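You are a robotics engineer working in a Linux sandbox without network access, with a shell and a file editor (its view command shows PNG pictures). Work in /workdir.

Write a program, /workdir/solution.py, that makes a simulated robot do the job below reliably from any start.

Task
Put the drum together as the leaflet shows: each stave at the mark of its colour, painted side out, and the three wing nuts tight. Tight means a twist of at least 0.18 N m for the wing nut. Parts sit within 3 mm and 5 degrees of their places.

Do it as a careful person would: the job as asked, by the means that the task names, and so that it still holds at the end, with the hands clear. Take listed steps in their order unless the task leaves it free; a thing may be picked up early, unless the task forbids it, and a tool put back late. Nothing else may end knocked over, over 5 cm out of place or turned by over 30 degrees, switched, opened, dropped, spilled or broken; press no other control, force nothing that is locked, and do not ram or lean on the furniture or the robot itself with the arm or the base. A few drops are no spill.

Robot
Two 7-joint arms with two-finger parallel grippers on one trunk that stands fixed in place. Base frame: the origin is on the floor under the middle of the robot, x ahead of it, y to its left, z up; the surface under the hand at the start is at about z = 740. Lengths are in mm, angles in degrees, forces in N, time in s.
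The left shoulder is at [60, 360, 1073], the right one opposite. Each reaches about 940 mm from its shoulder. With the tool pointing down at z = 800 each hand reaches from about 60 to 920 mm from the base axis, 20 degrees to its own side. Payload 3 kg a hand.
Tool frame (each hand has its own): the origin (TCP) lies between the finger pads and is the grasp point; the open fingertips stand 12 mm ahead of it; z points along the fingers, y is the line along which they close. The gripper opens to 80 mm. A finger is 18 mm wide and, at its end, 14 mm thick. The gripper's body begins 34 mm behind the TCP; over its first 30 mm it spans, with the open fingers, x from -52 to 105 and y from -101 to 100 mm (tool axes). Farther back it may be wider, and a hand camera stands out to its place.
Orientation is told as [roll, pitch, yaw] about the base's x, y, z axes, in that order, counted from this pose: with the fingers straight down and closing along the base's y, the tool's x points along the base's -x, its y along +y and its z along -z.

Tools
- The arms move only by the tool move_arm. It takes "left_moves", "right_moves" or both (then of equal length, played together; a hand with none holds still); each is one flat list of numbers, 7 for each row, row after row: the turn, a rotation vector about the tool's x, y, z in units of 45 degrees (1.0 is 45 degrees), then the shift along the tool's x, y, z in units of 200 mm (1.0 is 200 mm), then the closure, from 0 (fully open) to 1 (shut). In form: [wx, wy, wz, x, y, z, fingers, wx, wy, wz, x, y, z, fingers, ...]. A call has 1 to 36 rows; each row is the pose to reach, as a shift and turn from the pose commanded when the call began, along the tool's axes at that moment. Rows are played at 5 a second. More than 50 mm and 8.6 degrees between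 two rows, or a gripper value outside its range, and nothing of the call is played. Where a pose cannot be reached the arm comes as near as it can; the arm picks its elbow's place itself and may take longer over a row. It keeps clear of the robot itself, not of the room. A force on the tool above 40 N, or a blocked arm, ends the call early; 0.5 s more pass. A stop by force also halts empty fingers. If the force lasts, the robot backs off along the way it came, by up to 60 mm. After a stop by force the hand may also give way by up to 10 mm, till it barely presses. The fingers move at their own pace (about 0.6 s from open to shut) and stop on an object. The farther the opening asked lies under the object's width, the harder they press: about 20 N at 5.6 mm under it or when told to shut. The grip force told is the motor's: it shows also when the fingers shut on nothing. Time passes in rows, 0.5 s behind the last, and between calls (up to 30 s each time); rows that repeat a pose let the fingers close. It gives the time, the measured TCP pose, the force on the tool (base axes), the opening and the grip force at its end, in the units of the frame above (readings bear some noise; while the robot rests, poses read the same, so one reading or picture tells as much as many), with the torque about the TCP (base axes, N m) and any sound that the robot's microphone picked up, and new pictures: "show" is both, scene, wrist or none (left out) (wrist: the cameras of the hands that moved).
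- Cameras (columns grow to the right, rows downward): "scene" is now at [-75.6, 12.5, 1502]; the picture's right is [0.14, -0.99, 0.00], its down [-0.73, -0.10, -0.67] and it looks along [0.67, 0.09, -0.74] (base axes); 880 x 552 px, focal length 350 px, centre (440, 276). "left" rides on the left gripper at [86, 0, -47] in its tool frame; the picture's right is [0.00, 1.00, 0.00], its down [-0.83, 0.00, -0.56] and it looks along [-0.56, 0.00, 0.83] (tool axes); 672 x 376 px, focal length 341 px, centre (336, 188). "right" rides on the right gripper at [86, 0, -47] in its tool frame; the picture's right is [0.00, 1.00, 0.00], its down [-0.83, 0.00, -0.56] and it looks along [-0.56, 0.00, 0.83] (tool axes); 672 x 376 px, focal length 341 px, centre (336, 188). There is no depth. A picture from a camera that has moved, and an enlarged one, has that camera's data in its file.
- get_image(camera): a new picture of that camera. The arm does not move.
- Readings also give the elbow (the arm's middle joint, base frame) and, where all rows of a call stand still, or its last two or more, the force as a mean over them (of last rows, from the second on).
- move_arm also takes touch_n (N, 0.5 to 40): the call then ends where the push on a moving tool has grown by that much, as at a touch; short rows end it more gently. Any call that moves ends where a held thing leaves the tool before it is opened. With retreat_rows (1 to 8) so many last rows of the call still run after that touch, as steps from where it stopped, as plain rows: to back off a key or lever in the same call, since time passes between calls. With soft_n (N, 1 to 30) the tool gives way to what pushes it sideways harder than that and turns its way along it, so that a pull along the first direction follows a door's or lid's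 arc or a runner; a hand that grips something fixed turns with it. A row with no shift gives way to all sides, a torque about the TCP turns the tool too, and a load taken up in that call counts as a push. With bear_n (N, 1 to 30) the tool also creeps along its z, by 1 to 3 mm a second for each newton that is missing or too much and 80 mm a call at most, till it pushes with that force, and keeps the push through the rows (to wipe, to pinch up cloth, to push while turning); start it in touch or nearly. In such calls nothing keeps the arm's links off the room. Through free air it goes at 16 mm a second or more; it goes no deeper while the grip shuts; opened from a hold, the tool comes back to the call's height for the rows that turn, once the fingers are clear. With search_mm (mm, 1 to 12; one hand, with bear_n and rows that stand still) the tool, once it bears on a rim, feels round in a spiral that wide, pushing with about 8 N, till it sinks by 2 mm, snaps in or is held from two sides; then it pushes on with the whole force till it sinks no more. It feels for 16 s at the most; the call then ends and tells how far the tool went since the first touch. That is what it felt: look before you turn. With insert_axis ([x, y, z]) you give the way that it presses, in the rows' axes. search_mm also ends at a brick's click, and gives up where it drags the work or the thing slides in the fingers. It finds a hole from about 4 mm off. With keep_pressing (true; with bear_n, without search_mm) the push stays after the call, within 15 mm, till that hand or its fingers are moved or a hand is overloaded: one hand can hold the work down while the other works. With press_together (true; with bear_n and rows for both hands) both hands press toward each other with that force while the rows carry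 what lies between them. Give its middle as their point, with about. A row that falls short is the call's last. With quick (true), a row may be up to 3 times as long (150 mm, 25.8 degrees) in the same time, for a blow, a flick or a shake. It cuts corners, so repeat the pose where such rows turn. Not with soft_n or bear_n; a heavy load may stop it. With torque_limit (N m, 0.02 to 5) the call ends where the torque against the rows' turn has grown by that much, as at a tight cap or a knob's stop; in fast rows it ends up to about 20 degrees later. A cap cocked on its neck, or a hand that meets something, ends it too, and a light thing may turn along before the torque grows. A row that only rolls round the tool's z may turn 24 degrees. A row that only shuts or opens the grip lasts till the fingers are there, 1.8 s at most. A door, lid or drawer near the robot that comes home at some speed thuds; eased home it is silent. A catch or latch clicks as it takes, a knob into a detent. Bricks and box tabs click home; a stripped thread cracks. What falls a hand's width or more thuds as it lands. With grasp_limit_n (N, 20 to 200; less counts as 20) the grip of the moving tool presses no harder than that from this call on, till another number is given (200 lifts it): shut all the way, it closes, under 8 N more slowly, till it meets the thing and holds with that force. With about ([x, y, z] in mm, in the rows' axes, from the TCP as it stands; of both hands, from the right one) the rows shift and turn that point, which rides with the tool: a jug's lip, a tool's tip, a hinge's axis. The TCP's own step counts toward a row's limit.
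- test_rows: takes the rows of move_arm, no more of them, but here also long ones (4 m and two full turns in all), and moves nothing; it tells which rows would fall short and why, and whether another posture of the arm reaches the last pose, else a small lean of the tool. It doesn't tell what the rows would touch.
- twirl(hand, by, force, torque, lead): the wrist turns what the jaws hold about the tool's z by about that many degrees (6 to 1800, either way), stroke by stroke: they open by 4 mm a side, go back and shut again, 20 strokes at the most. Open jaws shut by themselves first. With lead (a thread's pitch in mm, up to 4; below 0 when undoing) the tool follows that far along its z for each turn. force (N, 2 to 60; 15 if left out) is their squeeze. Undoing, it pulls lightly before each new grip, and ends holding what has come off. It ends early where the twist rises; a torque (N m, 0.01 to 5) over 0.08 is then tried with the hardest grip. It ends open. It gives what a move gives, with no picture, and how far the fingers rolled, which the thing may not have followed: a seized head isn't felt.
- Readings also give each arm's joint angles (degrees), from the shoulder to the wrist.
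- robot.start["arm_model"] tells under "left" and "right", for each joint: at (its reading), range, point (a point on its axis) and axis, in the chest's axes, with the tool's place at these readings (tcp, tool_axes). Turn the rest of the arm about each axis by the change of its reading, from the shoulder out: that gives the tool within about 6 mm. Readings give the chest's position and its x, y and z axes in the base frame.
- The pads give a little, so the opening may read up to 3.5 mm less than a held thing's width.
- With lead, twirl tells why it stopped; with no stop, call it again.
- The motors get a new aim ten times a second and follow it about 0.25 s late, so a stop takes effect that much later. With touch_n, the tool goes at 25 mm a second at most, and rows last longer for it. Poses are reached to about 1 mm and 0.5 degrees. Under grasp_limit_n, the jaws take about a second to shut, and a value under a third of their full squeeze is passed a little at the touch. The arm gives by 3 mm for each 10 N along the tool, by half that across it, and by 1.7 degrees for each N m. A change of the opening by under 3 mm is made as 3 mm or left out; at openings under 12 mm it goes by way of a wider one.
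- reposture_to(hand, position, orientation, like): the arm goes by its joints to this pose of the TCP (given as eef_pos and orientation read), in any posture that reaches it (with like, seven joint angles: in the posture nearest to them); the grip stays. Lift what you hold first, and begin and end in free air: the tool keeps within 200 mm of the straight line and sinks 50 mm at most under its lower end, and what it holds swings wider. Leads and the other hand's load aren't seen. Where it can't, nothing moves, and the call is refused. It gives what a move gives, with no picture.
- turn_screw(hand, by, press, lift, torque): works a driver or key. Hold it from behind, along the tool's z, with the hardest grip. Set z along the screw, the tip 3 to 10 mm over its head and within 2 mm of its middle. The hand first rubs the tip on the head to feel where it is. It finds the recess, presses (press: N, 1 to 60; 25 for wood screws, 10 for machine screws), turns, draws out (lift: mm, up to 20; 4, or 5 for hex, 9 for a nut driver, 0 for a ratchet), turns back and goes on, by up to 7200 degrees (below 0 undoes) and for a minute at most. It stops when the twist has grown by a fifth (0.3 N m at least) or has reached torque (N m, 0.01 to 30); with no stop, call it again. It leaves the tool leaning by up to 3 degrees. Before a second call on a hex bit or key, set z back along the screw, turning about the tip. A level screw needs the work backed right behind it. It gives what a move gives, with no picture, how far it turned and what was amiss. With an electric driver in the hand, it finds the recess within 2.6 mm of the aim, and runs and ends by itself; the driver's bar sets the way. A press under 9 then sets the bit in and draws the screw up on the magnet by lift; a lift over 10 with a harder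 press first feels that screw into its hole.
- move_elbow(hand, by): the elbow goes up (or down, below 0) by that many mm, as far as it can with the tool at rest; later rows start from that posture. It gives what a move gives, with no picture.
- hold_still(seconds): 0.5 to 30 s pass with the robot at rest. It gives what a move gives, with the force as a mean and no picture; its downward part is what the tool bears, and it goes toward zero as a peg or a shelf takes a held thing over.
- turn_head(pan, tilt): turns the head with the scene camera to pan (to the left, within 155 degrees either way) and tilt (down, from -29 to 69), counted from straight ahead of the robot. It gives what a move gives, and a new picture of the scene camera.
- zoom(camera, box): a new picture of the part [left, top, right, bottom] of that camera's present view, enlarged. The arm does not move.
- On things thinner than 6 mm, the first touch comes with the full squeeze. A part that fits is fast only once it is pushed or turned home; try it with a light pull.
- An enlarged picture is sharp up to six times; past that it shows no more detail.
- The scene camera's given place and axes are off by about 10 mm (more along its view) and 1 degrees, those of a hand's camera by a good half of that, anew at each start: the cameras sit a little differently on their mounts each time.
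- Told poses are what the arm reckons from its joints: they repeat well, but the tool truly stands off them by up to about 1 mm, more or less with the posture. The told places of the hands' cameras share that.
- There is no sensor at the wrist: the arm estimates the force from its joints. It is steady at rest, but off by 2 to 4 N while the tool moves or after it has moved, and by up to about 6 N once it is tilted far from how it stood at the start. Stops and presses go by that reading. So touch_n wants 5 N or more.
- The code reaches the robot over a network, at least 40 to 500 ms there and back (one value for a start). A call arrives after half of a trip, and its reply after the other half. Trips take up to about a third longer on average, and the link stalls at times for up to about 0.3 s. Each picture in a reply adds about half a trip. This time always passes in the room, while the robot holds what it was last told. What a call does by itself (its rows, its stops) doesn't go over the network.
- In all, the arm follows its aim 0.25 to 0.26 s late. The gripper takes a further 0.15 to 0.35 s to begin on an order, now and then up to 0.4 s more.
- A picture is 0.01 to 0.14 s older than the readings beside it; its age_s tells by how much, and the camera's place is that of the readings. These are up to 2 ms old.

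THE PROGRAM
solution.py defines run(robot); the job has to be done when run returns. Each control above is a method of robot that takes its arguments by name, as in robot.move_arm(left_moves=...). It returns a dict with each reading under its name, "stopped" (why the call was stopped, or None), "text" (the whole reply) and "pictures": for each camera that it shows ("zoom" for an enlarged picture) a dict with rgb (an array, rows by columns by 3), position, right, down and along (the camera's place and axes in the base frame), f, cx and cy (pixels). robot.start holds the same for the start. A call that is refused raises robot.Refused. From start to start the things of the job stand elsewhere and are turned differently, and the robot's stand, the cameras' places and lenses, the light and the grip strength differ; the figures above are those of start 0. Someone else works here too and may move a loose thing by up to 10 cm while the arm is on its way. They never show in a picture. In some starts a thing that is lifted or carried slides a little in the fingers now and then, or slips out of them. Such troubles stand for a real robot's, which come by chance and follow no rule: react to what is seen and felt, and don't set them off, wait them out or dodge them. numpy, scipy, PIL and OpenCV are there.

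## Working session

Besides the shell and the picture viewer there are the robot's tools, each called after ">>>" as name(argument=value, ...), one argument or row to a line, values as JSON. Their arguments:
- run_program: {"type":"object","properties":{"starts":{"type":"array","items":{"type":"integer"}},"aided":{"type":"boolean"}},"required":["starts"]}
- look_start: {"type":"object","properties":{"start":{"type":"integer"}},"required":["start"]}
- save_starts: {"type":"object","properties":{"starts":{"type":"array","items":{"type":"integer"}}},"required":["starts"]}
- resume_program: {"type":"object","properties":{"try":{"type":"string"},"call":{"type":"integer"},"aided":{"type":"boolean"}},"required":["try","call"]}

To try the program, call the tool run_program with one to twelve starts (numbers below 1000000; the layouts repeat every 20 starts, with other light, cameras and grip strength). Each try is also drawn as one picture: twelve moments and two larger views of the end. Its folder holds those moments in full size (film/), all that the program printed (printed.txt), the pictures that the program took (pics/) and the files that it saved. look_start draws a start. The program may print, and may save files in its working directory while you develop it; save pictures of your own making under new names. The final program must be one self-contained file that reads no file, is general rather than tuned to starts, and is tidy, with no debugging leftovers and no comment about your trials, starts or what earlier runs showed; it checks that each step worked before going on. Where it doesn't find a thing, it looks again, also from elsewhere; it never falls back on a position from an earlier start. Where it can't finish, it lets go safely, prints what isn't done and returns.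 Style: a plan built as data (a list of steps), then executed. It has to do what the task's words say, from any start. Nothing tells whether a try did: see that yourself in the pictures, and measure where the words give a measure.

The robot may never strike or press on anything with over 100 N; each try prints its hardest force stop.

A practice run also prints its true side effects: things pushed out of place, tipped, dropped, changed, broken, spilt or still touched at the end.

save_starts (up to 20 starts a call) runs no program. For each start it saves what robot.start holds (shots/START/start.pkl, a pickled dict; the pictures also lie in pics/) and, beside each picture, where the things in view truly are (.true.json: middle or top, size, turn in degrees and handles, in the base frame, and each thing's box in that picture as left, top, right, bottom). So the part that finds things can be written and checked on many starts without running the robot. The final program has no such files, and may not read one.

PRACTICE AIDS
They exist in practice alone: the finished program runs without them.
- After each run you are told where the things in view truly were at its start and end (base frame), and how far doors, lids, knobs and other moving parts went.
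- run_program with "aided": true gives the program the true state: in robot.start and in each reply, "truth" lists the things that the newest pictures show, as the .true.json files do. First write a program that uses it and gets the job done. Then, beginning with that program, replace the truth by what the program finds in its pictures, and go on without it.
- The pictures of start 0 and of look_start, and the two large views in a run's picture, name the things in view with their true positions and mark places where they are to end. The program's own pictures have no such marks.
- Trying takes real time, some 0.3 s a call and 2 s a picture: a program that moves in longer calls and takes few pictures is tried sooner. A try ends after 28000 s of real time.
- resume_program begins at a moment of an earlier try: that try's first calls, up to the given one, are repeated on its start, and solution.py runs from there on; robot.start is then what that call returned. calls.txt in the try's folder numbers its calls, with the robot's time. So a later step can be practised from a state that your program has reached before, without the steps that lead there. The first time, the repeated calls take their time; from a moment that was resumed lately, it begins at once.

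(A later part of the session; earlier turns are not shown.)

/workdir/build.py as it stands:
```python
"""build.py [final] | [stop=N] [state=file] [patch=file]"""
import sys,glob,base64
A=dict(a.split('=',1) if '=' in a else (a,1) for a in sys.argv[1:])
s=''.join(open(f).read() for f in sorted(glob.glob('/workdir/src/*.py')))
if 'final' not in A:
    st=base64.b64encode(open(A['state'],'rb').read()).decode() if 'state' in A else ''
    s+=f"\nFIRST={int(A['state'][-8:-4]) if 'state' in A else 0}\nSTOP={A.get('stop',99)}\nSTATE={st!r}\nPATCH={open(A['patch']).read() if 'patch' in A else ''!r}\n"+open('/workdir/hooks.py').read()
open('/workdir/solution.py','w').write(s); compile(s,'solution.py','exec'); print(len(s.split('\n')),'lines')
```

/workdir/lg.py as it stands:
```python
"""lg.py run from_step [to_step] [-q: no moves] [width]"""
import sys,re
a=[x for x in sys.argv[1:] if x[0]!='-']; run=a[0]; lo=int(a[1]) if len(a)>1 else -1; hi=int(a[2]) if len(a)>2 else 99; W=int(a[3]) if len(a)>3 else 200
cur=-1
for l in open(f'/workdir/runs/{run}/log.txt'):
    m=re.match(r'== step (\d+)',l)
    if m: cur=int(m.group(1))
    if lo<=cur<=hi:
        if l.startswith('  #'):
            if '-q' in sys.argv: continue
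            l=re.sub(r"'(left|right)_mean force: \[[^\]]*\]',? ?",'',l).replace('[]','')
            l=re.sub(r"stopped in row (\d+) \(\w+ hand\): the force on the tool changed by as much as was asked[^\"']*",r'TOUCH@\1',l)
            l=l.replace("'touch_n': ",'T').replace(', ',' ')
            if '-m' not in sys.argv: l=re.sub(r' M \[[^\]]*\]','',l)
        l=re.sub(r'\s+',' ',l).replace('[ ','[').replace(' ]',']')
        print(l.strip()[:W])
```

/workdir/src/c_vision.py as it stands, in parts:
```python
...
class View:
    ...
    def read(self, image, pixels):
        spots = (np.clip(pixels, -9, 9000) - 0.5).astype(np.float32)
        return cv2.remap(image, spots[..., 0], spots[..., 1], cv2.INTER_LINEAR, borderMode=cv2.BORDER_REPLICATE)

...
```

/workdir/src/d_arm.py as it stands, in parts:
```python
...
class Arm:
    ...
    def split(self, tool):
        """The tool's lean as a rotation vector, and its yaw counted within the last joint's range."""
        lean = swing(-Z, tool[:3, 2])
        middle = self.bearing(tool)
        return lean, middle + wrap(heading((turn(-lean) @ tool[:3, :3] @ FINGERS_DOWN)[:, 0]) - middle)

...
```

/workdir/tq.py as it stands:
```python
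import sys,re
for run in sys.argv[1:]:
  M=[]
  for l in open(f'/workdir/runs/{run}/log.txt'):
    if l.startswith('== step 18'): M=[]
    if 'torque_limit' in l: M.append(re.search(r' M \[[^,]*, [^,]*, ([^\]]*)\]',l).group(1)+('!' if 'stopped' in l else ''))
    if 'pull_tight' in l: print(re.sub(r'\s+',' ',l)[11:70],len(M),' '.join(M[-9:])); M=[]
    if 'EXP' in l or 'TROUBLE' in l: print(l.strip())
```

>>> resume_program(
  try="runs/032_start1",
  call=698,
)

```text
start 1: the program ran to its end; ended at 1444 s after 172 calls; force stops 0; side effects: none; picture: runs/037_start1/film.png
truly, at the start (base frame, mm): drum base middle [598.0, 55.0, 840.0], turned -90.0 degrees; red stave middle [635.0, 384.0, 814.0], turned -92.0 degrees; white stave middle [678.0, 305.0, 814.0], turned -92.0 degrees; blue stave middle [721.0, 225.0, 814.0], turned -92.0 degrees; red stave middle [675.0, 227.0, 814.0], turned -92.0 degrees; white stave middle [727.0, 381.0, 814.0], turned -92.0 degrees; blue stave middle [632.0, 306.0, 814.0], turned -92.0 degrees; red stave middle [724.0, 303.0, 814.0], turned -92.0 degrees; white stave middle [629.0, 228.0, 814.0], turned -92.0 degrees; blue stave middle [681.0, 383.0, 814.0], turned -92.0 degrees; bearing ring middle [477.0, -169.0, 750.0], turned 93.0 degrees; drum head middle [675.0, -150.0, 751.0], turned -90.0 degrees; tension hoop middle [483.0, 324.0, 748.0], turned -90.0 degrees; buffer middle [482.0, -291.0, 746.0], turned -161.0 degrees; buffer middle [401.0, -306.0, 746.0], turned -173.0 degrees; buffer middle [523.0, -333.0, 746.0], turned 19.0 degrees
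truly, at the end (base frame, mm): drum base middle [597.0, 57.0, 840.0], turned -93.0 degrees; red stave middle [619.0, 111.0, 820.0], turned 147.0 degrees; white stave middle [532.0, 19.0, 820.0], turned -54.0 degrees; blue stave middle [537.0, 102.0, 820.0], turned -133.0 degrees; red stave middle [613.0, 0.0, 820.0], turned 27.0 degrees; blue stave middle [568.0, -5.0, 820.0], turned -13.0 degrees; red stave middle [519.0, 61.0, 820.0], turned -93.0 degrees; white stave middle [576.0, 122.0, 820.0], turned -173.0 degrees; bearing ring middle [584.0, 59.0, 889.0], turned 39.0 degrees; drum head middle [584.0, 59.0, 905.0], turned -100.0 degrees; tension hoop middle [577.0, 69.0, 911.0], turned 27.0 degrees; buffer middle [530.0, -26.0, 925.0], turned -150.0 degrees; buffer middle [540.0, 145.0, 925.0], turned 142.0 degrees; wing nut middle [539.0, 146.0, 943.0], turned 106.0 degrees; wing nut middle [529.0, -25.0, 942.0], turned 125.0 degrees; red lunch pot middle [446.0, 670.0, 767.0], turned -90.0 degrees
```

```bash
cd /workdir && python tq.py 037_start1; grep "track_base" runs/037_start1/log.txt | cut -c1-70
```

```text
 right 175 [682.89 55.15 930.86 0. -0. 76.61] idle -0.03 (0 20 0.14 0.06 0.13 0.24 0.28 0.27 0.11 0.45 0.48
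 right 25 [537.11 144.74 931.41 -0. 0. 17.17] idle -0.03 (0 6 -0.05! 0.0 0.25 0.37 0.19 0.41
 right 205 [532.34 -26.49 930.77 0. -0. 37.58] idle -0.04 ( 24 0.14 0.09 0.24 0.14 0.21 0.26 0.15 0.31 0.45
 right 20 [682.65 54.47 930.82 0. -0. 70.69] idle -0.06 (0. 4 0.15 0.12 0.41 0.66
 right 20 [538.23 145.53 931.27 -0. 0. 11.52] idle -0.08 (0 4 0.07 0.15 0.42 0.51
 right 20 [530.82 -24.8 930.8 -0. -0. 30.76] idle -0.08 (0. 4 0.1 -0.05 0.35 0.28
EXP -0.14 -0.07 [0.38, 0.62, 0.48]
EXP 0.02 -0.11 [0.34, 0.4, 0.36]
EXP 0.01 -0.26 [0.4, 0.28, 0.42]
  track_base [584.67  56.23 740.04  -0.     0.    -1.37] sup [0.72, 0.
  track_base [585.41  56.46 740.04  -0.     0.    -1.87] sup [0.72, 0.
  track_base [584.53  56.94 740.07  -0.    -0.    -1.97] sup [0.72, 0.
  track_base [583.98  57.44 740.05   0.     0.    -1.92] sup [0.73, 0.
  track_base [584.53  57.44 739.95  -0.01   0.01  -2.28] sup [0.73, 0.
  track_base [583.84  58.1  740.14  -0.02  -0.02  -2.6 ] sup [0.72, 0.
  track_base [584.15  57.98 740.05  -0.     0.    -2.71] sup [0.73, 0.
  track_base [583.89  57.42 739.73   0.     0.01  -3.22] sup [0.72, 0.
  track_base [583.11  57.31 740.09  -0.02  -0.01  -3.35] sup [0.73, 0.
```

```bash
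cd /workdir && ls runs/031_start{0,7,10}/state_99*; python build.py state=$(ls runs/031_start7/state_99*) stop=3
```

```text
runs/031_start0/state_99_0166.bin
runs/031_start10/state_99_0030.bin
runs/031_start7/state_99_0052.bin
2160 lines
```

>>> resume_program(
  try="runs/031_start7",
  call=52,
)

```text
start 7: the program ran to its end; ended at 397 s after 92 calls; force stops 0; side effects: none; picture: runs/038_start7/film.png
truly, at the start (base frame, mm): drum base middle [634.0, 9.0, 840.0], turned -88.0 degrees; red stave middle [688.0, 351.0, 814.0], turned -84.0 degrees; white stave middle [742.0, 279.0, 814.0], turned -84.0 degrees; blue stave middle [797.0, 206.0, 814.0], turned -84.0 degrees; red stave middle [751.0, 201.0, 814.0], turned -84.0 degrees; white stave middle [779.0, 361.0, 814.0], turned -84.0 degrees; blue stave middle [696.0, 273.0, 814.0], turned -84.0 degrees; red stave middle [788.0, 284.0, 814.0], turned -84.0 degrees; white stave middle [705.0, 196.0, 814.0], turned -84.0 degrees; blue stave middle [733.0, 356.0, 814.0], turned -84.0 degrees; bearing ring middle [528.0, -200.0, 750.0], turned 174.0 degrees; drum head middle [723.0, -208.0, 751.0], turned -91.0 degrees; tension hoop middle [537.0, 289.0, 748.0], turned -93.0 degrees; buffer middle [702.0, -336.0, 746.0], turned 180.0 degrees; buffer middle [762.0, -326.0, 746.0], turned 159.0 degrees; buffer middle [455.0, -342.0, 746.0], turned -172.0 degrees
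truly, at the end (base frame, mm): drum base middle [634.0, 9.0, 840.0], turned -88.0 degrees; red stave middle [651.0, 65.0, 820.0], turned 152.0 degrees; white stave middle [742.0, 279.0, 814.0], turned -84.0 degrees; blue stave middle [797.0, 206.0, 814.0], turned -84.0 degrees; red stave middle [612.0, 140.0, 745.0], turned -114.0 degrees; white stave middle [779.0, 361.0, 814.0], turned -84.0 degrees; blue stave middle [696.0, 273.0, 814.0], turned -84.0 degrees; red stave middle [556.0, 6.0, 820.0], turned -87.0 degrees; white stave middle [705.0, 196.0, 814.0], turned -84.0 degrees; blue stave middle [733.0, 356.0, 814.0], turned -84.0 degrees; bearing ring middle [528.0, -200.0, 750.0], turned 174.0 degrees; drum head middle [723.0, -208.0, 751.0], turned -91.0 degrees; tension hoop middle [537.0, 289.0, 748.0], turned -93.0 degrees; buffer middle [702.0, -336.0, 746.0], turned 180.0 degrees; buffer middle [762.0, -326.0, 746.0], turned 159.0 degrees; buffer middle [455.0, -342.0, 746.0], turned -172.0 degrees
the red stave slipped from the fingers
the red stave cannot be taken where it is
the red stave cannot be taken where it is
there is no way for the left arm
there is no way for the left arm
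there is no way for the left arm
there is no way for the left arm
['red stave', 'white stave', 'white stave', 'white stave', 'blue stave', 'blue stave', 'blue stave', 'ring', 'head', 'hoop', 'buffer', 'buffer', 'buffer', 'nut', 'nut', 'nut', 'nuts']
```

```bash
cd /workdir && python lg.py 038_start7 -1 3 180 | head -70
```

```text
(no output)
```

```bash
cd /workdir && cat > lq.py <<'EOF'
"""lq.py run [pattern-to-start] [n lines] [-a: with moves]"""
import sys,re
a=[x for x in sys.argv[1:] if x not in('-a',)]; L=open(f'/workdir/runs/{a[0]}/log.txt').read().split('\n'); pat=a[1] if len(a)>1 else ''; n=int(a[2]) if len(a)>2 else 60
i=next((k for k,l in enumerate(L) if re.search(pat,l)),len(L)); c=0
for l in L[i:]:
    if l.startswith('  #') and '-a' not in sys.argv: continue
    if '-a' not in sys.argv and re.match(r'  (track_base|track_held|find_missing \[\])',l): continue
    l=re.sub(r"'(left|right)_mean force: \[[^\]]*\]',? ?",'',l).replace('[]','')
    l=re.sub(r"stopped in row (\d+) \(\w+ hand\): the force on the tool changed by as much as was asked[^\"']*",r'TOUCH@\1',l)
    l=re.sub(r' M \[[^\]]*\]','',l.replace("'touch_n': ",'T').replace(', ',' ')); l=re.sub(r'\s+',' ',l).replace('[ ','[').replace(' ]',']').replace('.0 ',' ').replace('.0]',']').replace('. ',' ').replace('.]',']')
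    print(l.strip()[:170]); c+=1
    if c>=n: break
EOF
python lq.py 038_start7 '' 70
```

```text
== survey call 52 t 124.7
track_rack [742.84 277.92 738.9 0.14 0.08 96.34] [742.84 277.92 738.9 0.14 0.08 96.34] (0.8s)
spot ring 0.64 at [528.74 -200.27 738.56] moved [-0.02 0.09 -0.25] [0.26 0.14 0] (0.2s)
spot hoop 0.7 at [524.26 289.47 739.28] moved [-0.16 -0.15 -0.11] [0.03 0.09 0.07] (0.3s)
spot head 0.55 at [722.23 -208.36 739.06] moved [0.29 -0.07 -0.29] [-0.1 -0.08 -0] (0.3s)
spot buffer 0.8 at [701.62 -336.98 739.27] moved [-0.36 0.14 0.39] [-0 0 -0] (0.1s)
spot buffer 0.85 at [455.68 -342.54 738.79] moved [0 0 0.02] [-0.01 0 -0] (0.1s)
spot buffer 0.74 at [761.5 -326.56 739.04] moved [-0.16 0.04 0.13] [0.01 0.07 0] (0.1s)
spot nut 0.55 at [612.89 -333.79 739] moved [-0.04 0.1 0.17] [0.12 -0.47 0.34] (0.2s)
spot nut 0.6 at [662.83 -357.9 738.85] moved [-0.01 0.01 -0.03] [0.11 0.14 0.15] (0.1s)
spot nut 0.52 at [834.62 -342.93 747.42] moved [-0.03 0.02 -0.05] [-0.18 0.17 0.19] (0.2s)
spot blue stave 0.69 at [796.84 205.37 879.03] moved [-0.68 -0.04 0.3] [0.13 -0.8 -2.09] (0.2s)
spot red stave 0 at [620.78 74.68 1039.21] moved [0 0 0] [0 -0 -0] (0.2s)
spot white stave 0.66 at [705.45 195.17 879.6] moved [-0.62 -0.08 0.65] [0.07 -0.19 -0.41] (0.2s)
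spot red stave 0.8 at [788.5 282.88 878.79] moved [-0.39 -0.05 -0] [0.07 -0.45 -0.64] (0.1s)
spot white stave 0.71 at [743.43 277.82 878.97] moved [0.25 -0.03 0.07] [0.47 -1.26 0.72] (0.1s)
spot blue stave 0.6 at [696.52 272.69 879.39] moved [-0.94 -0.08 0.38] [-0.04 -0.22 -1.14] (0.1s)
spot white stave 0.69 at [780.47 360.52 878.86] moved [0.19 0.07 0.01] [-0.11 -0.1 -0.57] (0.1s)
spot blue stave 0.68 at [734.08 355.29 879.01] moved [-0.48 -0.08 0.05] [0.05 -0.43 -0.56] (0.1s)
spot red stave 0.58 at [651.23 64.73 885.12] moved [0.41 0.68 -0.29] [-0.07 0.03 -0.48] (0.2s)
review ['red stave'] (3.0s)
identify stave [551.47 166.31 744.95 -80.57 -49.47 53.01] z [-0.91 0.41 -0] y [-0.02 -0.04 -1] (0.0s)
find_missing [('red stave' [551 166 745 -81 -49 53])] (5.4s)
spot ring 0.65 at [528.55 -200.25 738.69] moved [-0.19 0.02 0.12] [0.05 0.15 0] (0.5s)
spot hoop 0.7 at [524.27 289.56 739.3] moved [0.02 0.09 0.02] [-0.01 0.01 -0.06] (0.2s)
spot head 0.57 at [721.93 -208.23 739.41] moved [-0.3 0.13 0.34] [-0.01 -0.01 -0] (0.3s)
spot buffer 0.6 at [701.75 -337 739.17] moved [0.13 -0.02 -0.1] [0.08 0.01 -0] (0.1s)
spot buffer 0.63 at [455.52 -342.43 739.01] moved [-0.15 0.1 0.22] [0.08 -0.03 -0] (0.1s)
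spot buffer 0.59 at [761.55 -326.56 739.03] moved [0.04 0 -0] [0.14 0.09 0] (0.1s)
spot nut 0.31 at [613.07 -334.01 738.9] moved [0.18 -0.21 -0.11] [-0.61 -0.15 -0.98] (0.2s)
spot nut 0.31 at [662.88 -357.95 738.87] moved [0.05 -0.05 0.02] [-0.11 -0.1 -0.25] (0.2s)
spot nut 0.52 at [834.72 -343.03 747.34] moved [0.1 -0.1 -0.08] [-0.16 0.07 -0.29] (0.2s)
spot blue stave 0.66 at [796.52 205.2 879.25] moved [-0.32 -0.17 0.22] [0 0.2 0.36] (0.1s)
spot red stave 0.68 at [551.39 166.09 745.16] moved [-0.09 -0.22 0.21] [0.41 -0.11 0.23] (0.2s)
spot white stave 0.69 at [704.37 194.85 880.5] moved [-1.08 -0.32 0.9] [0.37 -1.08 1.37] (0.1s)
spot red stave 0.72 at [788.54 282.89 878.75] moved [0.04 0.01 -0.03] [0.02 0.02 0.33] (0.1s)
spot white stave 0.69 at [743.38 277.8 879] moved [-0.05 -0.02 0.03] [0.02 -0.11 -0.15] (0.1s)
spot blue stave 0.65 at [696.42 272.53 879.62] moved [-0.1 -0.16 0.23] [0.58 -1.33 -0.29] (0.1s)
spot white stave 0.69 at [780.46 360.52 878.87] moved [-0.01 -0 0.01] [0.03 0.04 0.36] (0.1s)
spot blue stave 0.79 at [734.13 355.34 878.97] moved [0.05 0.04 -0.04] [0.63 -1.42 0.6] (0.1s)
spot red stave 0.58 at [651.34 64.71 885.33] moved [0.52 0.66 -0.08] [-0.09 -0.15 -0.45] (0.2s)
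review ['nut' 'nut'] (3.3s)
identify nut [792.17 271.75 783.12 104.93 146.16 3.09] z [0.02 0.03 -1] y [0.95 0.32 0.03] (0.0s)
find_missing [('nut' [792 272 783 105 146 3]) ('nut' None)] (11.5s)
identify nut [662.8 -357.9 738.91 0.88 0.22 -172.47] z [-0.01 -0 1] y [0.13 -0.99 -0] (0.0s)
find_missing [('nut' [663 -358 739 1 0 -172])] (3.5s)
survey +------------------ (28.3s)
== step 1 red stave call 67 t 164.6
first_move red stave [789 283 879 -0 -0 96] 1.92 left grasp [0 0 -4 -19 0 179] seat (0.3s)
spot red stave 0.69 at [788.37 282.65 878.68] moved [-0.18 -0.24 -0.07] [-0.26 0.46 0.14] (0.1s)
!! TROUBLE the red stave slipped from the fingers
== survey call 81 t 214.4
track_rack [742.84 277.92 738.9 0.14 0.08 96.34] [742.84 277.92 738.9 0.14 0.08 96.34] (0.6s)
spot ring 0.61 at [528.61 -200.19 738.62] moved [0.06 0.07 -0.07] [-0.01 -0.04 0] (0.3s)
spot hoop 0.7 at [524.45 289.63 739.22] moved [0.18 0.07 -0.08] [0 -0.1 0.01] (0.2s)
spot head 0.56 at [722.46 -208.22 739.04] moved [0.53 0.01 -0.37] [0.11 -0.12 -0] (0.3s)
spot buffer 0.73 at [702.41 -337.26 738.59] moved [0.67 -0.26 -0.58] [-0.03 -0.11 0] (0.1s)
spot buffer 0.62 at [455.52 -342.41 739.01] moved [-0 0.02 -0.01] [0.08 -0.01 -0] (0.2s)
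spot buffer 0.8 at [761.5 -326.55 738.99] moved [-0.05 0.01 -0.04] [-0.01 0.06 -0] (0.1s)
spot nut 0.3 at [662.78 -357.84 738.89] moved [-0.02 0.06 -0.02] [0.31 0.12 0.52] (0.2s)
spot nut 0.31 at [834.86 -343.1 747.32] moved [0.13 -0.08 -0.02] [0.02 -0.06 -0.35] (0.2s)
spot blue stave 0.68 at [796.51 205.14 879.37] moved [-0.01 -0.05 0.13] [0.06 -0.24 -0.74] (0.1s)
spot red stave 0.65 at [551.72 166.18 744.81] moved [0.34 0.09 -0.35] [0.02 -0.11 0.04] (0.2s)
spot white stave 0.73 at [703.93 194.69 880.91] moved [-0.44 -0.16 0.41] [0.07 -0.21 -0.02] (0.1s)
spot red stave 0.21 at [559.37 6.08 905.79] moved [0.56 0.62 0.33] [0.05 0.14 -4.76] (0.2s)
spot white stave 0.66 at [743.17 277.82 879.03] moved [-0.21 0.02 0.03] [-0.57 1.11 -1.22] (0.1s)
spot blue stave 0.68 at [695.99 272.42 879.91] moved [-0.43 -0.12 0.29] [0.09 -0.29 0.39] (0.1s)
spot white stave 0.66 at [780.48 360.53 878.87] moved [0.02 0.01 -0] [-0.08 -0.04 -0.37] (0.1s)
spot blue stave 0.8 at [734.19 355.34 878.94] moved [0.05 0 -0.03] [0.02 -0.01 0.11] (0.1s)
spot red stave 0.56 at [651.13 64.65 885.51] moved [0.28 0.58 0.1] [-0.07 -0.12 -0.45] (0.2s)
```

View /workdir/runs/038_start7/film.png

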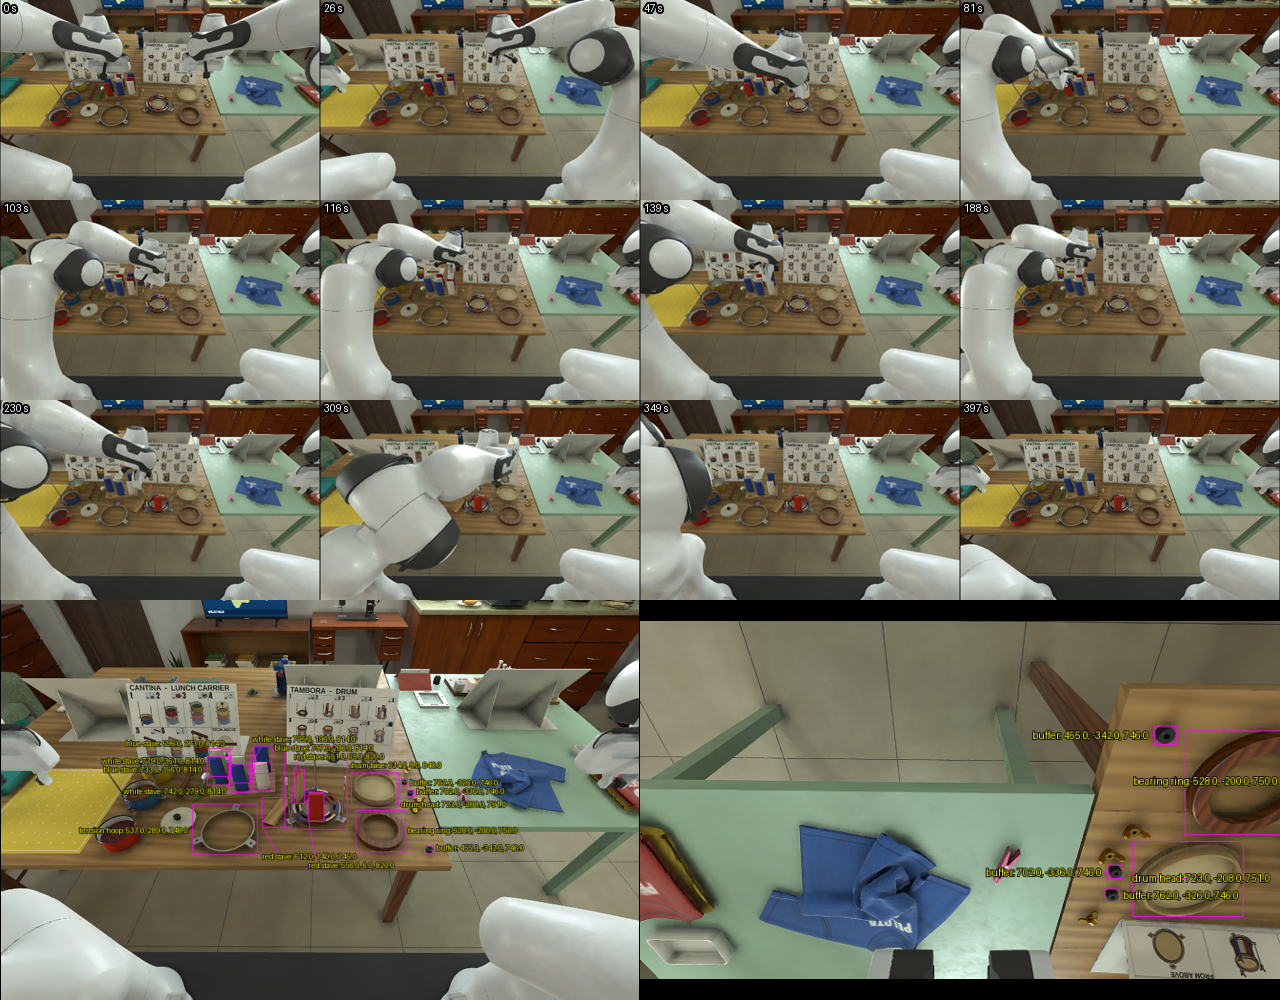

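```bash
cd /workdir && wc -l src/*.py && cat build.py hooks.py && cat src/a_geom.py src/b_shapes.py
```

```text
   115 src/a_geom.py
   148 src/b_shapes.py
   345 src/c_vision.py
   281 src/d_arm.py
   161 src/e_find.py
   294 src/f_bench.py
   321 src/g_moves.py
   397 src/h_work.py
  2062 total
"""build.py [final] | [stop=N] [state=file] [patch=file]"""
import sys,glob,base64
A=dict(a.split('=',1) if '=' in a else (a,1) for a in sys.argv[1:])
s=''.join(open(f).read() for f in sorted(glob.glob('/workdir/src/*.py')))
if 'final' not in A:
    st=base64.b64encode(open(A['state'],'rb').read()).decode() if 'state' in A else ''
    s+=f"\nFIRST={int(A['state'][-8:-4]) if 'state' in A else 0}\nSTOP={A.get('stop',99)}\nSTATE={st!r}\nPATCH={open(A['patch']).read() if 'patch' in A else ''!r}\n"+open('/workdir/hooks.py').read()
open('/workdir/solution.py','w').write(s); compile(s,'solution.py','exec'); print(len(s.split('\n')),'lines')


# ======== development hooks
import pickle as _pk, zlib as _z, time as _t, traceback as _tb, base64 as _b64, io as _io
np.set_printoptions(precision=2,suppress=True,linewidth=200)
_LOG=open('log.txt','w') if not globals().get('OFFLINE') else __import__('sys').stdout
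np.set_printoptions(legacy='1.25')
def say(*a): print(*a,file=_LOG,flush=True)
def _six(T): return np.r_[at(T),turn_of(T)]
def _strip(o):
    if isinstance(o,dict): return {k:(('crc',_z.crc32(np.ascontiguousarray(v).tobytes())) if k=='rgb' else _strip(v)) for k,v in o.items()}
    return o
class _Rec:
    def __init__(s,robot): s.robot=robot; s.start=robot.start; s.Refused=robot.Refused; s.n=FIRST; s.f=open('calls.pkl','wb'); _pk.dump(dict(_strip(robot.start),first=FIRST),s.f)
    def __getattr__(s,name):
        def call(**k):
            s.n+=1
            try: r=getattr(s.robot,name)(**k)
            except s.robot.Refused as e:
                _pk.dump((name,k,str(e)),s.f); s.f.flush(); say('#',s.n,name,'REFUSED',e); raise
            _pk.dump((name,k,_strip(r)),s.f); s.f.flush()
            if name=='move_arm':
                h='left' if 'left_moves' in k else 'right'
                ex=[x for x in r['text'].split('\n') if not any(q in x for q in('clock','_eef_pos','_orientation','_contact_f','_moment','_gripper_','_joint an','_elbow','chest ','head pan','joints allow'))]
                say('  #',s.n,h[0],len(k[h+'_moves'])//7,{a:b for a,b in k.items() if 'moves' not in a} or '','t',r['clock'],r[h+'_eef_pos'],r[h+'_orientation'],'F',r[h+'_contact_force'],'M',r[h+'_moment'],'w',r[h+'_gripper_width'],r[h+'_gripper_force'],ex or '')
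            return r
        return call
_SHAPES={k:v for k,v in globals().items() if isinstance(v,Shape)}
_CLS={k:v for k,v in globals().items() if isinstance(v,type)}
class _P(_pk.Pickler):
    def persistent_id(s,o):
        if isinstance(o,Shape):
            for k,v in _SHAPES.items():
                if v is o: return 'S'+k
        if isinstance(o,type) and _CLS.get(o.__name__) is o and o.__name__ not in('cKDTree','Rotation'): return 'C'+o.__name__
        if hasattr(o,'Refused') and not isinstance(o,type): return 'R'
def _dump(w):
    w.bench.crowd=(None,None,None); w.rig.wide=dict(w.rig.wide); rgb=w.rig.wide['rgb']; w.rig.wide['rgb']=np.shape(rgb)
    rd=w.rig.reading; w.rig.reading={k:v for k,v in rd.items() if k not in('pictures','truth')}
    f=_io.BytesIO(); _P(f).dump(w); w.rig.wide['rgb']=rgb; return _z.compress(f.getvalue())
def _undump(data,robot):
    class U(_pk.Unpickler):
        def persistent_load(s,k): return robot if k=='R' else (_SHAPES if k[0]=='S' else _CLS)[k[1:]]
    w=U(_io.BytesIO(_z.decompress(data))).load(); w.rig.wide['rgb']=np.zeros(w.rig.wide['rgb'],np.uint8); return w
def _wrap(cls,name,after=None,before=None):
    f=getattr(cls,name)
    def g(s,*a,**k):
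        pre=before(s,*a,**k) if before else None; t=_t.process_time()
        r=f(s,*a,**k)
        if after: say(' ',name,*after(s,r,pre,*a,**k),'(%.1fs)'%(_t.process_time()-t))
        return r
    setattr(cls,name,g)
def _before_do(s,step):
    i=s.plan.index(step); n=getattr(s.rig.robot,'n',0); say('== step',i,step.name,'call',n,'t',s.rig.reading['clock'])
    if not globals().get('OFFLINE'): open('state_%02d_%04d.bin'%(i,n),'wb').write(_dump(s))
    if i>=STOP: raise SystemExit
_wrap(Worker,'do',before=_before_do)
def _before_survey(s):
    n=getattr(s.rig.robot,'n',0); say('== survey call',n,'t',s.rig.reading['clock'])
    if not globals().get('OFFLINE'): s.surveying=True; open('state_99_%04d.bin'%n,'wb').write(_dump(s)); s.surveying=False
_wrap(Worker,'survey',lambda s,r,p:(''.join('+' if x.done else '-' for x in s.plan),[b.name for b in s.bench.missing()]),_before_survey)
_wrap(Router,'first_move',lambda s,r,p,*a:(r.part.name,_six(r.part.pose).round(),round(r.cost,2),r.hand,'grasp',_six(r.grasp.tool@spin(Y,180)).round(),'seat' if r.seats else ('stage',_six(r.goal).round().tolist()),'PASS' if r.second else ''))
_wrap(Bench,'calibrate',lambda s,r,p,h,v:(h,_six(s.rig.mounts[h].pose),'base',_six(s.base.pose),[round(support([x],s.base,[]),2) for x in v],[round(support([x],x.fingers[HANDS.index(h)],[]),2) for x in v]))
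_wrap(Bench,'take_stock',lambda s,r,p,*a:(_six(s.rig.mounts['scene'].pose),s.marks,[(b.name,at(b.pose).round().tolist()) for b in s.bodies if b.kind!='stave']))
_wrap(Bench,'find_missing',lambda s,r,p,*a:([(b.name,_six(b.pose).round().tolist() if b.known else None) for b in p],),lambda s,*a:[b for b in s.parts if not b.known])
_wrap(Bench,'track_base',lambda s,r,p,sc,cl=None:(_six(s.base.pose),'sup',[round(support([v],s.base,s.bodies),2) for v in(sc,cl) if v],'scene off',_six(inv(pose(middle_of(s.base)))@sc.pose@inv(sc.told@s.rig.mounts['scene'].pose)@pose(middle_of(s.base)))))
_wrap(Bench,'track_held',lambda s,r,p,v,part:(round(r,2),[round(support([x],part,s.bodies),2) for x in v],'moved',_six(part.pose@inv(p))),lambda s,v,part:part.pose)
_wrap(Bench,'spot',lambda s,r,p,v,part,*a:(part.name,round(r[0],2),'at',at(r[1]),'moved',at(r[1])-at(p),turn_of(r[1]@inv(p))),lambda s,v,part,*a:part.pose)
_wrap(Worker,'pull_tight',lambda s,r,p,h,nut,*a:(h,r,_six(nut.pose),'idle',np.median(s.idle[h]).round(2)))
_wrap(Bench,'track_rack',lambda s,r,p,v:(_six(s.rack.pose),_six(p)),lambda s,v:s.rack.pose)
_wrap(Bench,'review',lambda s,r,p,v,parts:([b.name for b in parts if not b.known],))
_wrap(Bench,'identify',lambda s,r,p,v,kind,f:(kind,_six(f),'z',f[:3,2],'y',f[:3,1]))
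_T=Trouble.__init__
def _ti(s,*a): _T(s,*a); say('!! TROUBLE',*a)
Trouble.__init__=_ti
_run=run
def _replan(w):
    w.__dict__.setdefault('idle',dict(left=[],right=[]))
    w.bench.__dict__.setdefault('ghosts',[]); w.__dict__.setdefault('origin',None)
    w.plan+=make_plan(w.bench.marks)[len(w.plan):]; w.router=Router(w.planner)
    for a,b in zip(w.plan,make_plan(w.bench.marks)): a.__dict__={**b.__dict__,**{k:v for k,v in a.__dict__.items() if k in('part','done')}}
    for a in w.plan:
        if a.done and a.kind=='buffer': a.part.pose=w.bench.base.pose@a.seat
def run(robot):
    rec=_Rec(robot)
    try:
        if STATE:
            w=_undump(_b64.b64decode(STATE),rec); w.rig.reading=robot.start; w.router=Router(w.planner); _replan(w); exec(PATCH,dict(globals(),w=w)); w.bench.__dict__.setdefault('ghosts',[]); w.__dict__.setdefault('origin',None); getattr(w,'surveying',False) and w.survey(); w.carry_out(); w.clear_hands(); print([s.name for s in w.plan if not s.done])
        else: _run(rec)
    except SystemExit: pass
    except Exception: say(_tb.format_exc()); print(_tb.format_exc()[-120:])
    say('cpu',_t.process_time())
"""Puts the drum together: staves, bearing ring, head, hoop, buffers and wing nuts.

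Every part has a model of its edges, which is fitted to the pictures of the scene camera and of
the hands' cameras. Lengths are in mm and angles in degrees; a pose is a 4 x 4 matrix.
"""
import itertools

import cv2
import numpy as np
from scipy import ndimage
from scipy.optimize import least_squares
from scipy.spatial import cKDTree
from scipy.spatial.transform import Rotation

# ---------------------------------------------------------------- geometry

X, Y, Z = np.eye(3)
FINGERS_DOWN = np.diag([-1.0, 1.0, -1.0])
HANDS = ("left", "right")


class Trouble(Exception):
    """A step did not go as it should."""


def other(hand):
    return HANDS[hand == "left"]


def unit(v):
    v = np.asarray(v, float)
    return v / np.maximum(np.linalg.norm(v, axis=-1, keepdims=True), 1e-12)


def norm(v):
    return float(np.linalg.norm(v))


def turn(vector):
    return Rotation.from_rotvec(vector, degrees=True).as_matrix()


def turn_of(matrix):
    return Rotation.from_matrix(matrix[:3, :3]).as_rotvec(degrees=True)


def pose(place=(0, 0, 0), axes=np.eye(3)):
    place, axes = np.asarray(place, float), np.asarray(axes, float)
    out = np.zeros(np.broadcast_shapes(place.shape[:-1], axes.shape[:-2]) + (4, 4))
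    out[..., :3, :3], out[..., :3, 3], out[..., 3, 3] = axes, place, 1
    return out


def shift(x=0.0, y=0.0, z=0.0):
    return pose([x, y, z])


def spin(axis, angle):
    return pose(axes=turn(np.multiply.outer(angle, axis)))


def inv(frame):
    return np.linalg.inv(frame)


def apply(frame, points):
    return np.asarray(points, float) @ frame[:3, :3].T + frame[:3, 3]


def at(frame):
    return frame[..., :3, 3]


def heading(v):
    return float(np.degrees(np.arctan2(v[1], v[0])))


def angle(a, b):
    return float(np.degrees(np.arccos(np.clip(unit(a) @ unit(b), -1, 1))))


def wrap(degrees, period=360):
    return (degrees + period / 2) % period - period / 2


def polar(r, degrees, z=0.0):
    a = np.radians(degrees)
    return np.stack(np.broadcast_arrays(r * np.cos(a), r * np.sin(a), float(z)), -1)


def swing(a, b):
    """The shortest turn that takes direction a to direction b, as a rotation vector."""
    return unit(np.cross(a, b)) * angle(a, b)


def level(frame):
    """The frame with its z set upright."""
    return pose(at(frame), turn(swing(frame[:3, 2], Z)) @ frame[:3, :3])


def span(reach, step):
    n = int(round(reach / step))
    return np.arange(-n, n + 1) * float(step)


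def grid(*axes):
    return np.stack(np.meshgrid(*[np.atleast_1d(a) for a in axes], indexing="ij"), -1).reshape(-1, len(axes))


def varied(frame, pivot, offsets):
    """The frame, shifted and turned by each row of offsets in the axes of pivot."""
    offsets = np.asarray(offsets, float)
    return pivot @ pose(offsets[..., :3], turn(offsets[..., 3:])) @ inv(pivot) @ frame


# ---------------------------------------------------------------- shapes


class Shape:
    """Edges to look for, convex solids that hide what is behind them, and points on the surface.

    An edge sample holds its point, its direction and the normals of the two faces that meet there.
    A smooth one shows only as an outline.
    """

    def __init__(self, edges=(), smooth=(), solids=(), cloud=()):
        self.edges = np.reshape(edges, (-1, 4, 3))
        self.smooth = np.array(smooth, bool)
        self.solids = list(solids)
        self.cloud = np.reshape(cloud, (-1, 3))

    def __add__(self, other):
        return Shape(np.concatenate([self.edges, other.edges]), np.concatenate([self.smooth, other.smooth]),
                     self.solids + other.solids, np.concatenate([self.cloud, other.cloud]))

    def moved(self, frame):
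        edges = self.edges @ frame[:3, :3].T
        edges[:, 0] += at(frame)
        return Shape(edges, self.smooth, [s @ inv(frame) for s in self.solids], apply(frame, self.cloud))

    def around(self, count):
        return sum((self.moved(spin(Z, 360 * k / count)) for k in range(count)), Shape())

    def where(self, test):
        keep = test(*self.edges[:, 0].T)
        return Shape(self.edges[keep], self.smooth[keep], self.solids, self.cloud)

    def unseen(self):
        return Shape(solids=self.solids, cloud=self.cloud)


def line(a, b, first, second, step, smooth=False):
    a, b = np.asarray(a, float), np.asarray(b, float)
    n = max(1, int(round(norm(b - a) / step)))
    points = a + (b - a) * (np.arange(n)[:, None] + 0.5) / n
    return Shape(np.stack(np.broadcast_arrays(points, unit(b - a), first, second), 1), [smooth] * n)


def prism(corners, low, high, step=4.0, hollow=False):
    """An upright prism over a convex outline that runs anticlockwise, or a hole of that form."""
    a = np.column_stack([np.asarray(corners, float)[:, :2], np.zeros(len(corners))])
    b = np.roll(a, -1, 0)
    normals = unit(np.cross(b - a, Z)) * (-1 if hollow else 1)
    shape = Shape()
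    for p, q, n, before in zip(a, b, normals, np.roll(normals, 1, 0)):
        shape += line(p + high * Z, q + high * Z, Z, n, step) + line(p + low * Z, q + low * Z, -Z, n, step)
        shape += line(p + low * Z, p + high * Z, before, n, max(step, (high - low) / 24), angle(before, n) < 20)
    if not hollow:
        sides = np.column_stack([normals, -(normals * a).sum(1)])
        shape.solids = [np.vstack([sides, [0, 0, 1, -high], [0, 0, -1, low]])]
        rim = np.concatenate([np.linspace(p, q, int(norm(q - p) / 8) + 1, endpoint=False) for p, q in zip(a, b)])
        rim = rim[np.unique(np.round(rim / 4), axis=0, return_index=True)[1]]
        shape.cloud = np.concatenate([rim + z * Z for z in np.linspace(low, high, int((high - low) / 8) + 2)])
    return shape


def box(xs, ys, zs, step=4.0):
    (x0, x1), (y0, y1) = sorted(xs), sorted(ys)
    return prism([(x0, y0), (x1, y0), (x1, y1), (x0, y1)], *zs, step=step)


def cylinder(r, low, high, step=4.0, hollow=False):
    n = int(np.clip(2.4 * r, 24, 120))
    return prism(polar(r / np.cos(np.pi / n), np.arange(n) * 360 / n), low, high, step, hollow)


def tube(inner, outer, low, high, step=4.0):
    shape = cylinder(outer, low, high, step) + cylinder(inner, low, high, step, hollow=True)
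    radii = np.array([1.01 * inner, outer, outer, 1.01 * inner])
    sectors = prism(polar(radii, [-7.5, -7.5, 7.5, 7.5]), low, high).unseen().around(24)
    shape.solids = sectors.solids
    shape.cloud = np.concatenate([shape.cloud, shape.cloud * [inner / outer, inner / outer, 1]])
    return shape


def drawn(points, step=3.0):
    """A line drawn on a level face."""
    return sum((line(a, b, Z, Z, step) for a, b in zip(points[:-1], points[1:])), Shape())


BASE_HEIGHT, SLOT_RADIUS, ROD_RADIUS, ROD_HEIGHT = 26.4, 63.35, 99.0, 200.0
STAVE_LENGTH, TENON, PITCH = 120.0, 12.0, 1.0
THREAD = cylinder(3, -30, -0.9, 1.2).where(lambda x, y, z: z > -29.9)
RACK_HEIGHT, RACK_PLACES = 20.0, grid([-78, 0, 78], [-46, 0, 46])


def base_shape():
    """Origin on the table under the axis, x toward a rod."""
    top = BASE_HEIGHT
    slot = drawn([[59.9, -12, top], [66.8, -12, top], [66.8, 12, top], [59.9, 12, top], [59.9, -12, top]])
    arc = np.linspace(-16.2, 16.2, 9)
    for inner, outer in (51.5, 58.2), (71.1, 79.2):
        slot += drawn(np.concatenate([polar(inner, arc, top), polar(outer, arc[::-1], top), polar(inner, arc[:1], top)]))
    ear = box((86, 110.8), (-12, 12), (4, 7.8), 2.5).where(lambda x, y, z: (x > 88) & (z > 7.7))
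    rod = cylinder(2.7, 12, 170).where(lambda x, y, z: abs(z - 92) < 77) + THREAD.moved(shift(z=ROD_HEIGHT))
    body = cylinder(85, 0, 16).where(lambda x, y, z: z > 15.9) + tube(50, 80, 0, top).unseen()
    return slot.moved(spin(Z, 20)).around(9) + (ear + rod.moved(shift(ROD_RADIUS))).around(3) + body


def stave_shape():
    """Origin in the middle of the top end, z up along it, y out of the painted side."""
    outline = np.vstack([[[-20.9, 58, 0], [20.9, 58, 0]], polar(69, np.linspace(70.2, 109.8, 11))]) - [0, 63.5, 0]
    tenon = box((-11.5, 11.5), (-3.2, 2.8), (-STAVE_LENGTH - TENON, -STAVE_LENGTH), 2.5)
    return prism(outline, -STAVE_LENGTH, 0, 2.5) + tenon.where(lambda x, y, z: z < -STAVE_LENGTH - 1)


def nut_shape():
    """Origin under the barrel, z along the thread, the wings along y."""
    outline = [(8.4, 2.7), (12, 4), (20, 14), (20, 21), (17, 24), (12, 23), (6, 11)]
    wing = prism(outline, -1.75, 1.75, 1.5).moved(pose(axes=np.column_stack([Y, Z, X])))
    return cylinder(8.5, 0, 11, 1.5) + cylinder(3.3, 0, 11, hollow=True).where(lambda x, y, z: abs(z - 5.5) > 5) \
        + wing.where(lambda x, y, z: (y > 8.7) | (z > 11.2)).around(2)


def hoop_shape():
    """Origin under the middle, x toward an ear."""
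    ear = box((84, 111), (-12.5, 12.5), (13, 16), 2.5).where(lambda x, y, z: (x > 86) & (z > 15.9))
    hole = cylinder(3.8, 13, 16, hollow=True).where(lambda x, y, z: z > 15.9).moved(shift(ROD_RADIUS))
    wall = tube(79.7, 85.1, 0, 16).where(
        lambda x, y, z: (abs(wrap(np.degrees(np.arctan2(y, x)), 120)) > 9) | (np.hypot(x, y) < 82))
    return wall + (ear + hole).around(3)


def fingers_shape(opening):
    """The fingers in the tool's frame, with the edges that the hand's camera sees of them."""
    y = opening / 2
    finger = line([8.8, y + 1, 9.7], [8.8, y + 13, 9.7], X, X, 1)
    finger += line([8.8, y + 9.05, -6], [8.8, y + 9.05, 8.5], X, X, 0.7) + line([8.8, y + 14.05, -6], [8.8, y + 14.05, 7], X, X, 1)
    finger += box((-8.8, 8.8), (y + 0.5, y + 14), (-7.3, 9.7)).unseen()
    finger += box((-10.5, 10.5), (y + 2, y + 24), (-34, -7.3)).unseen()
    return finger + finger.moved(pose(axes=np.diag([1.0, -1.0, 1.0])))


BASE, STAVE, NUT, HOOP = base_shape(), stave_shape(), nut_shape(), hoop_shape()
RING = tube(56.6, 78, 0, 21)
HEAD = tube(70.4, 76.5, 8.7, 22) + cylinder(86.3, 0, 8.7)
BUFFER = cylinder(10, 0, 12, 1.5) + cylinder(3.5, 0, 12, hollow=True).where(lambda x, y, z: abs(z - 6) > 5.9)
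RACK = box((-115, 115), (-62, 62), (0, RACK_HEIGHT), 6)
FULL_RACK = sum((STAVE.moved(shift(*p, RACK_HEIGHT + STAVE_LENGTH)) for p in RACK_PLACES), RACK.unseen())
LEAFLET = box((0, 2), (-210, 210), (0, 297), 12).where(lambda x, y, z: x < 0.1).moved(shift(z=2) @ spin(Y, 30))
LEAFLET.cloud = apply(spin(Y, 30), grid(0, span(210, 15), np.arange(0, 301, 15)))
```

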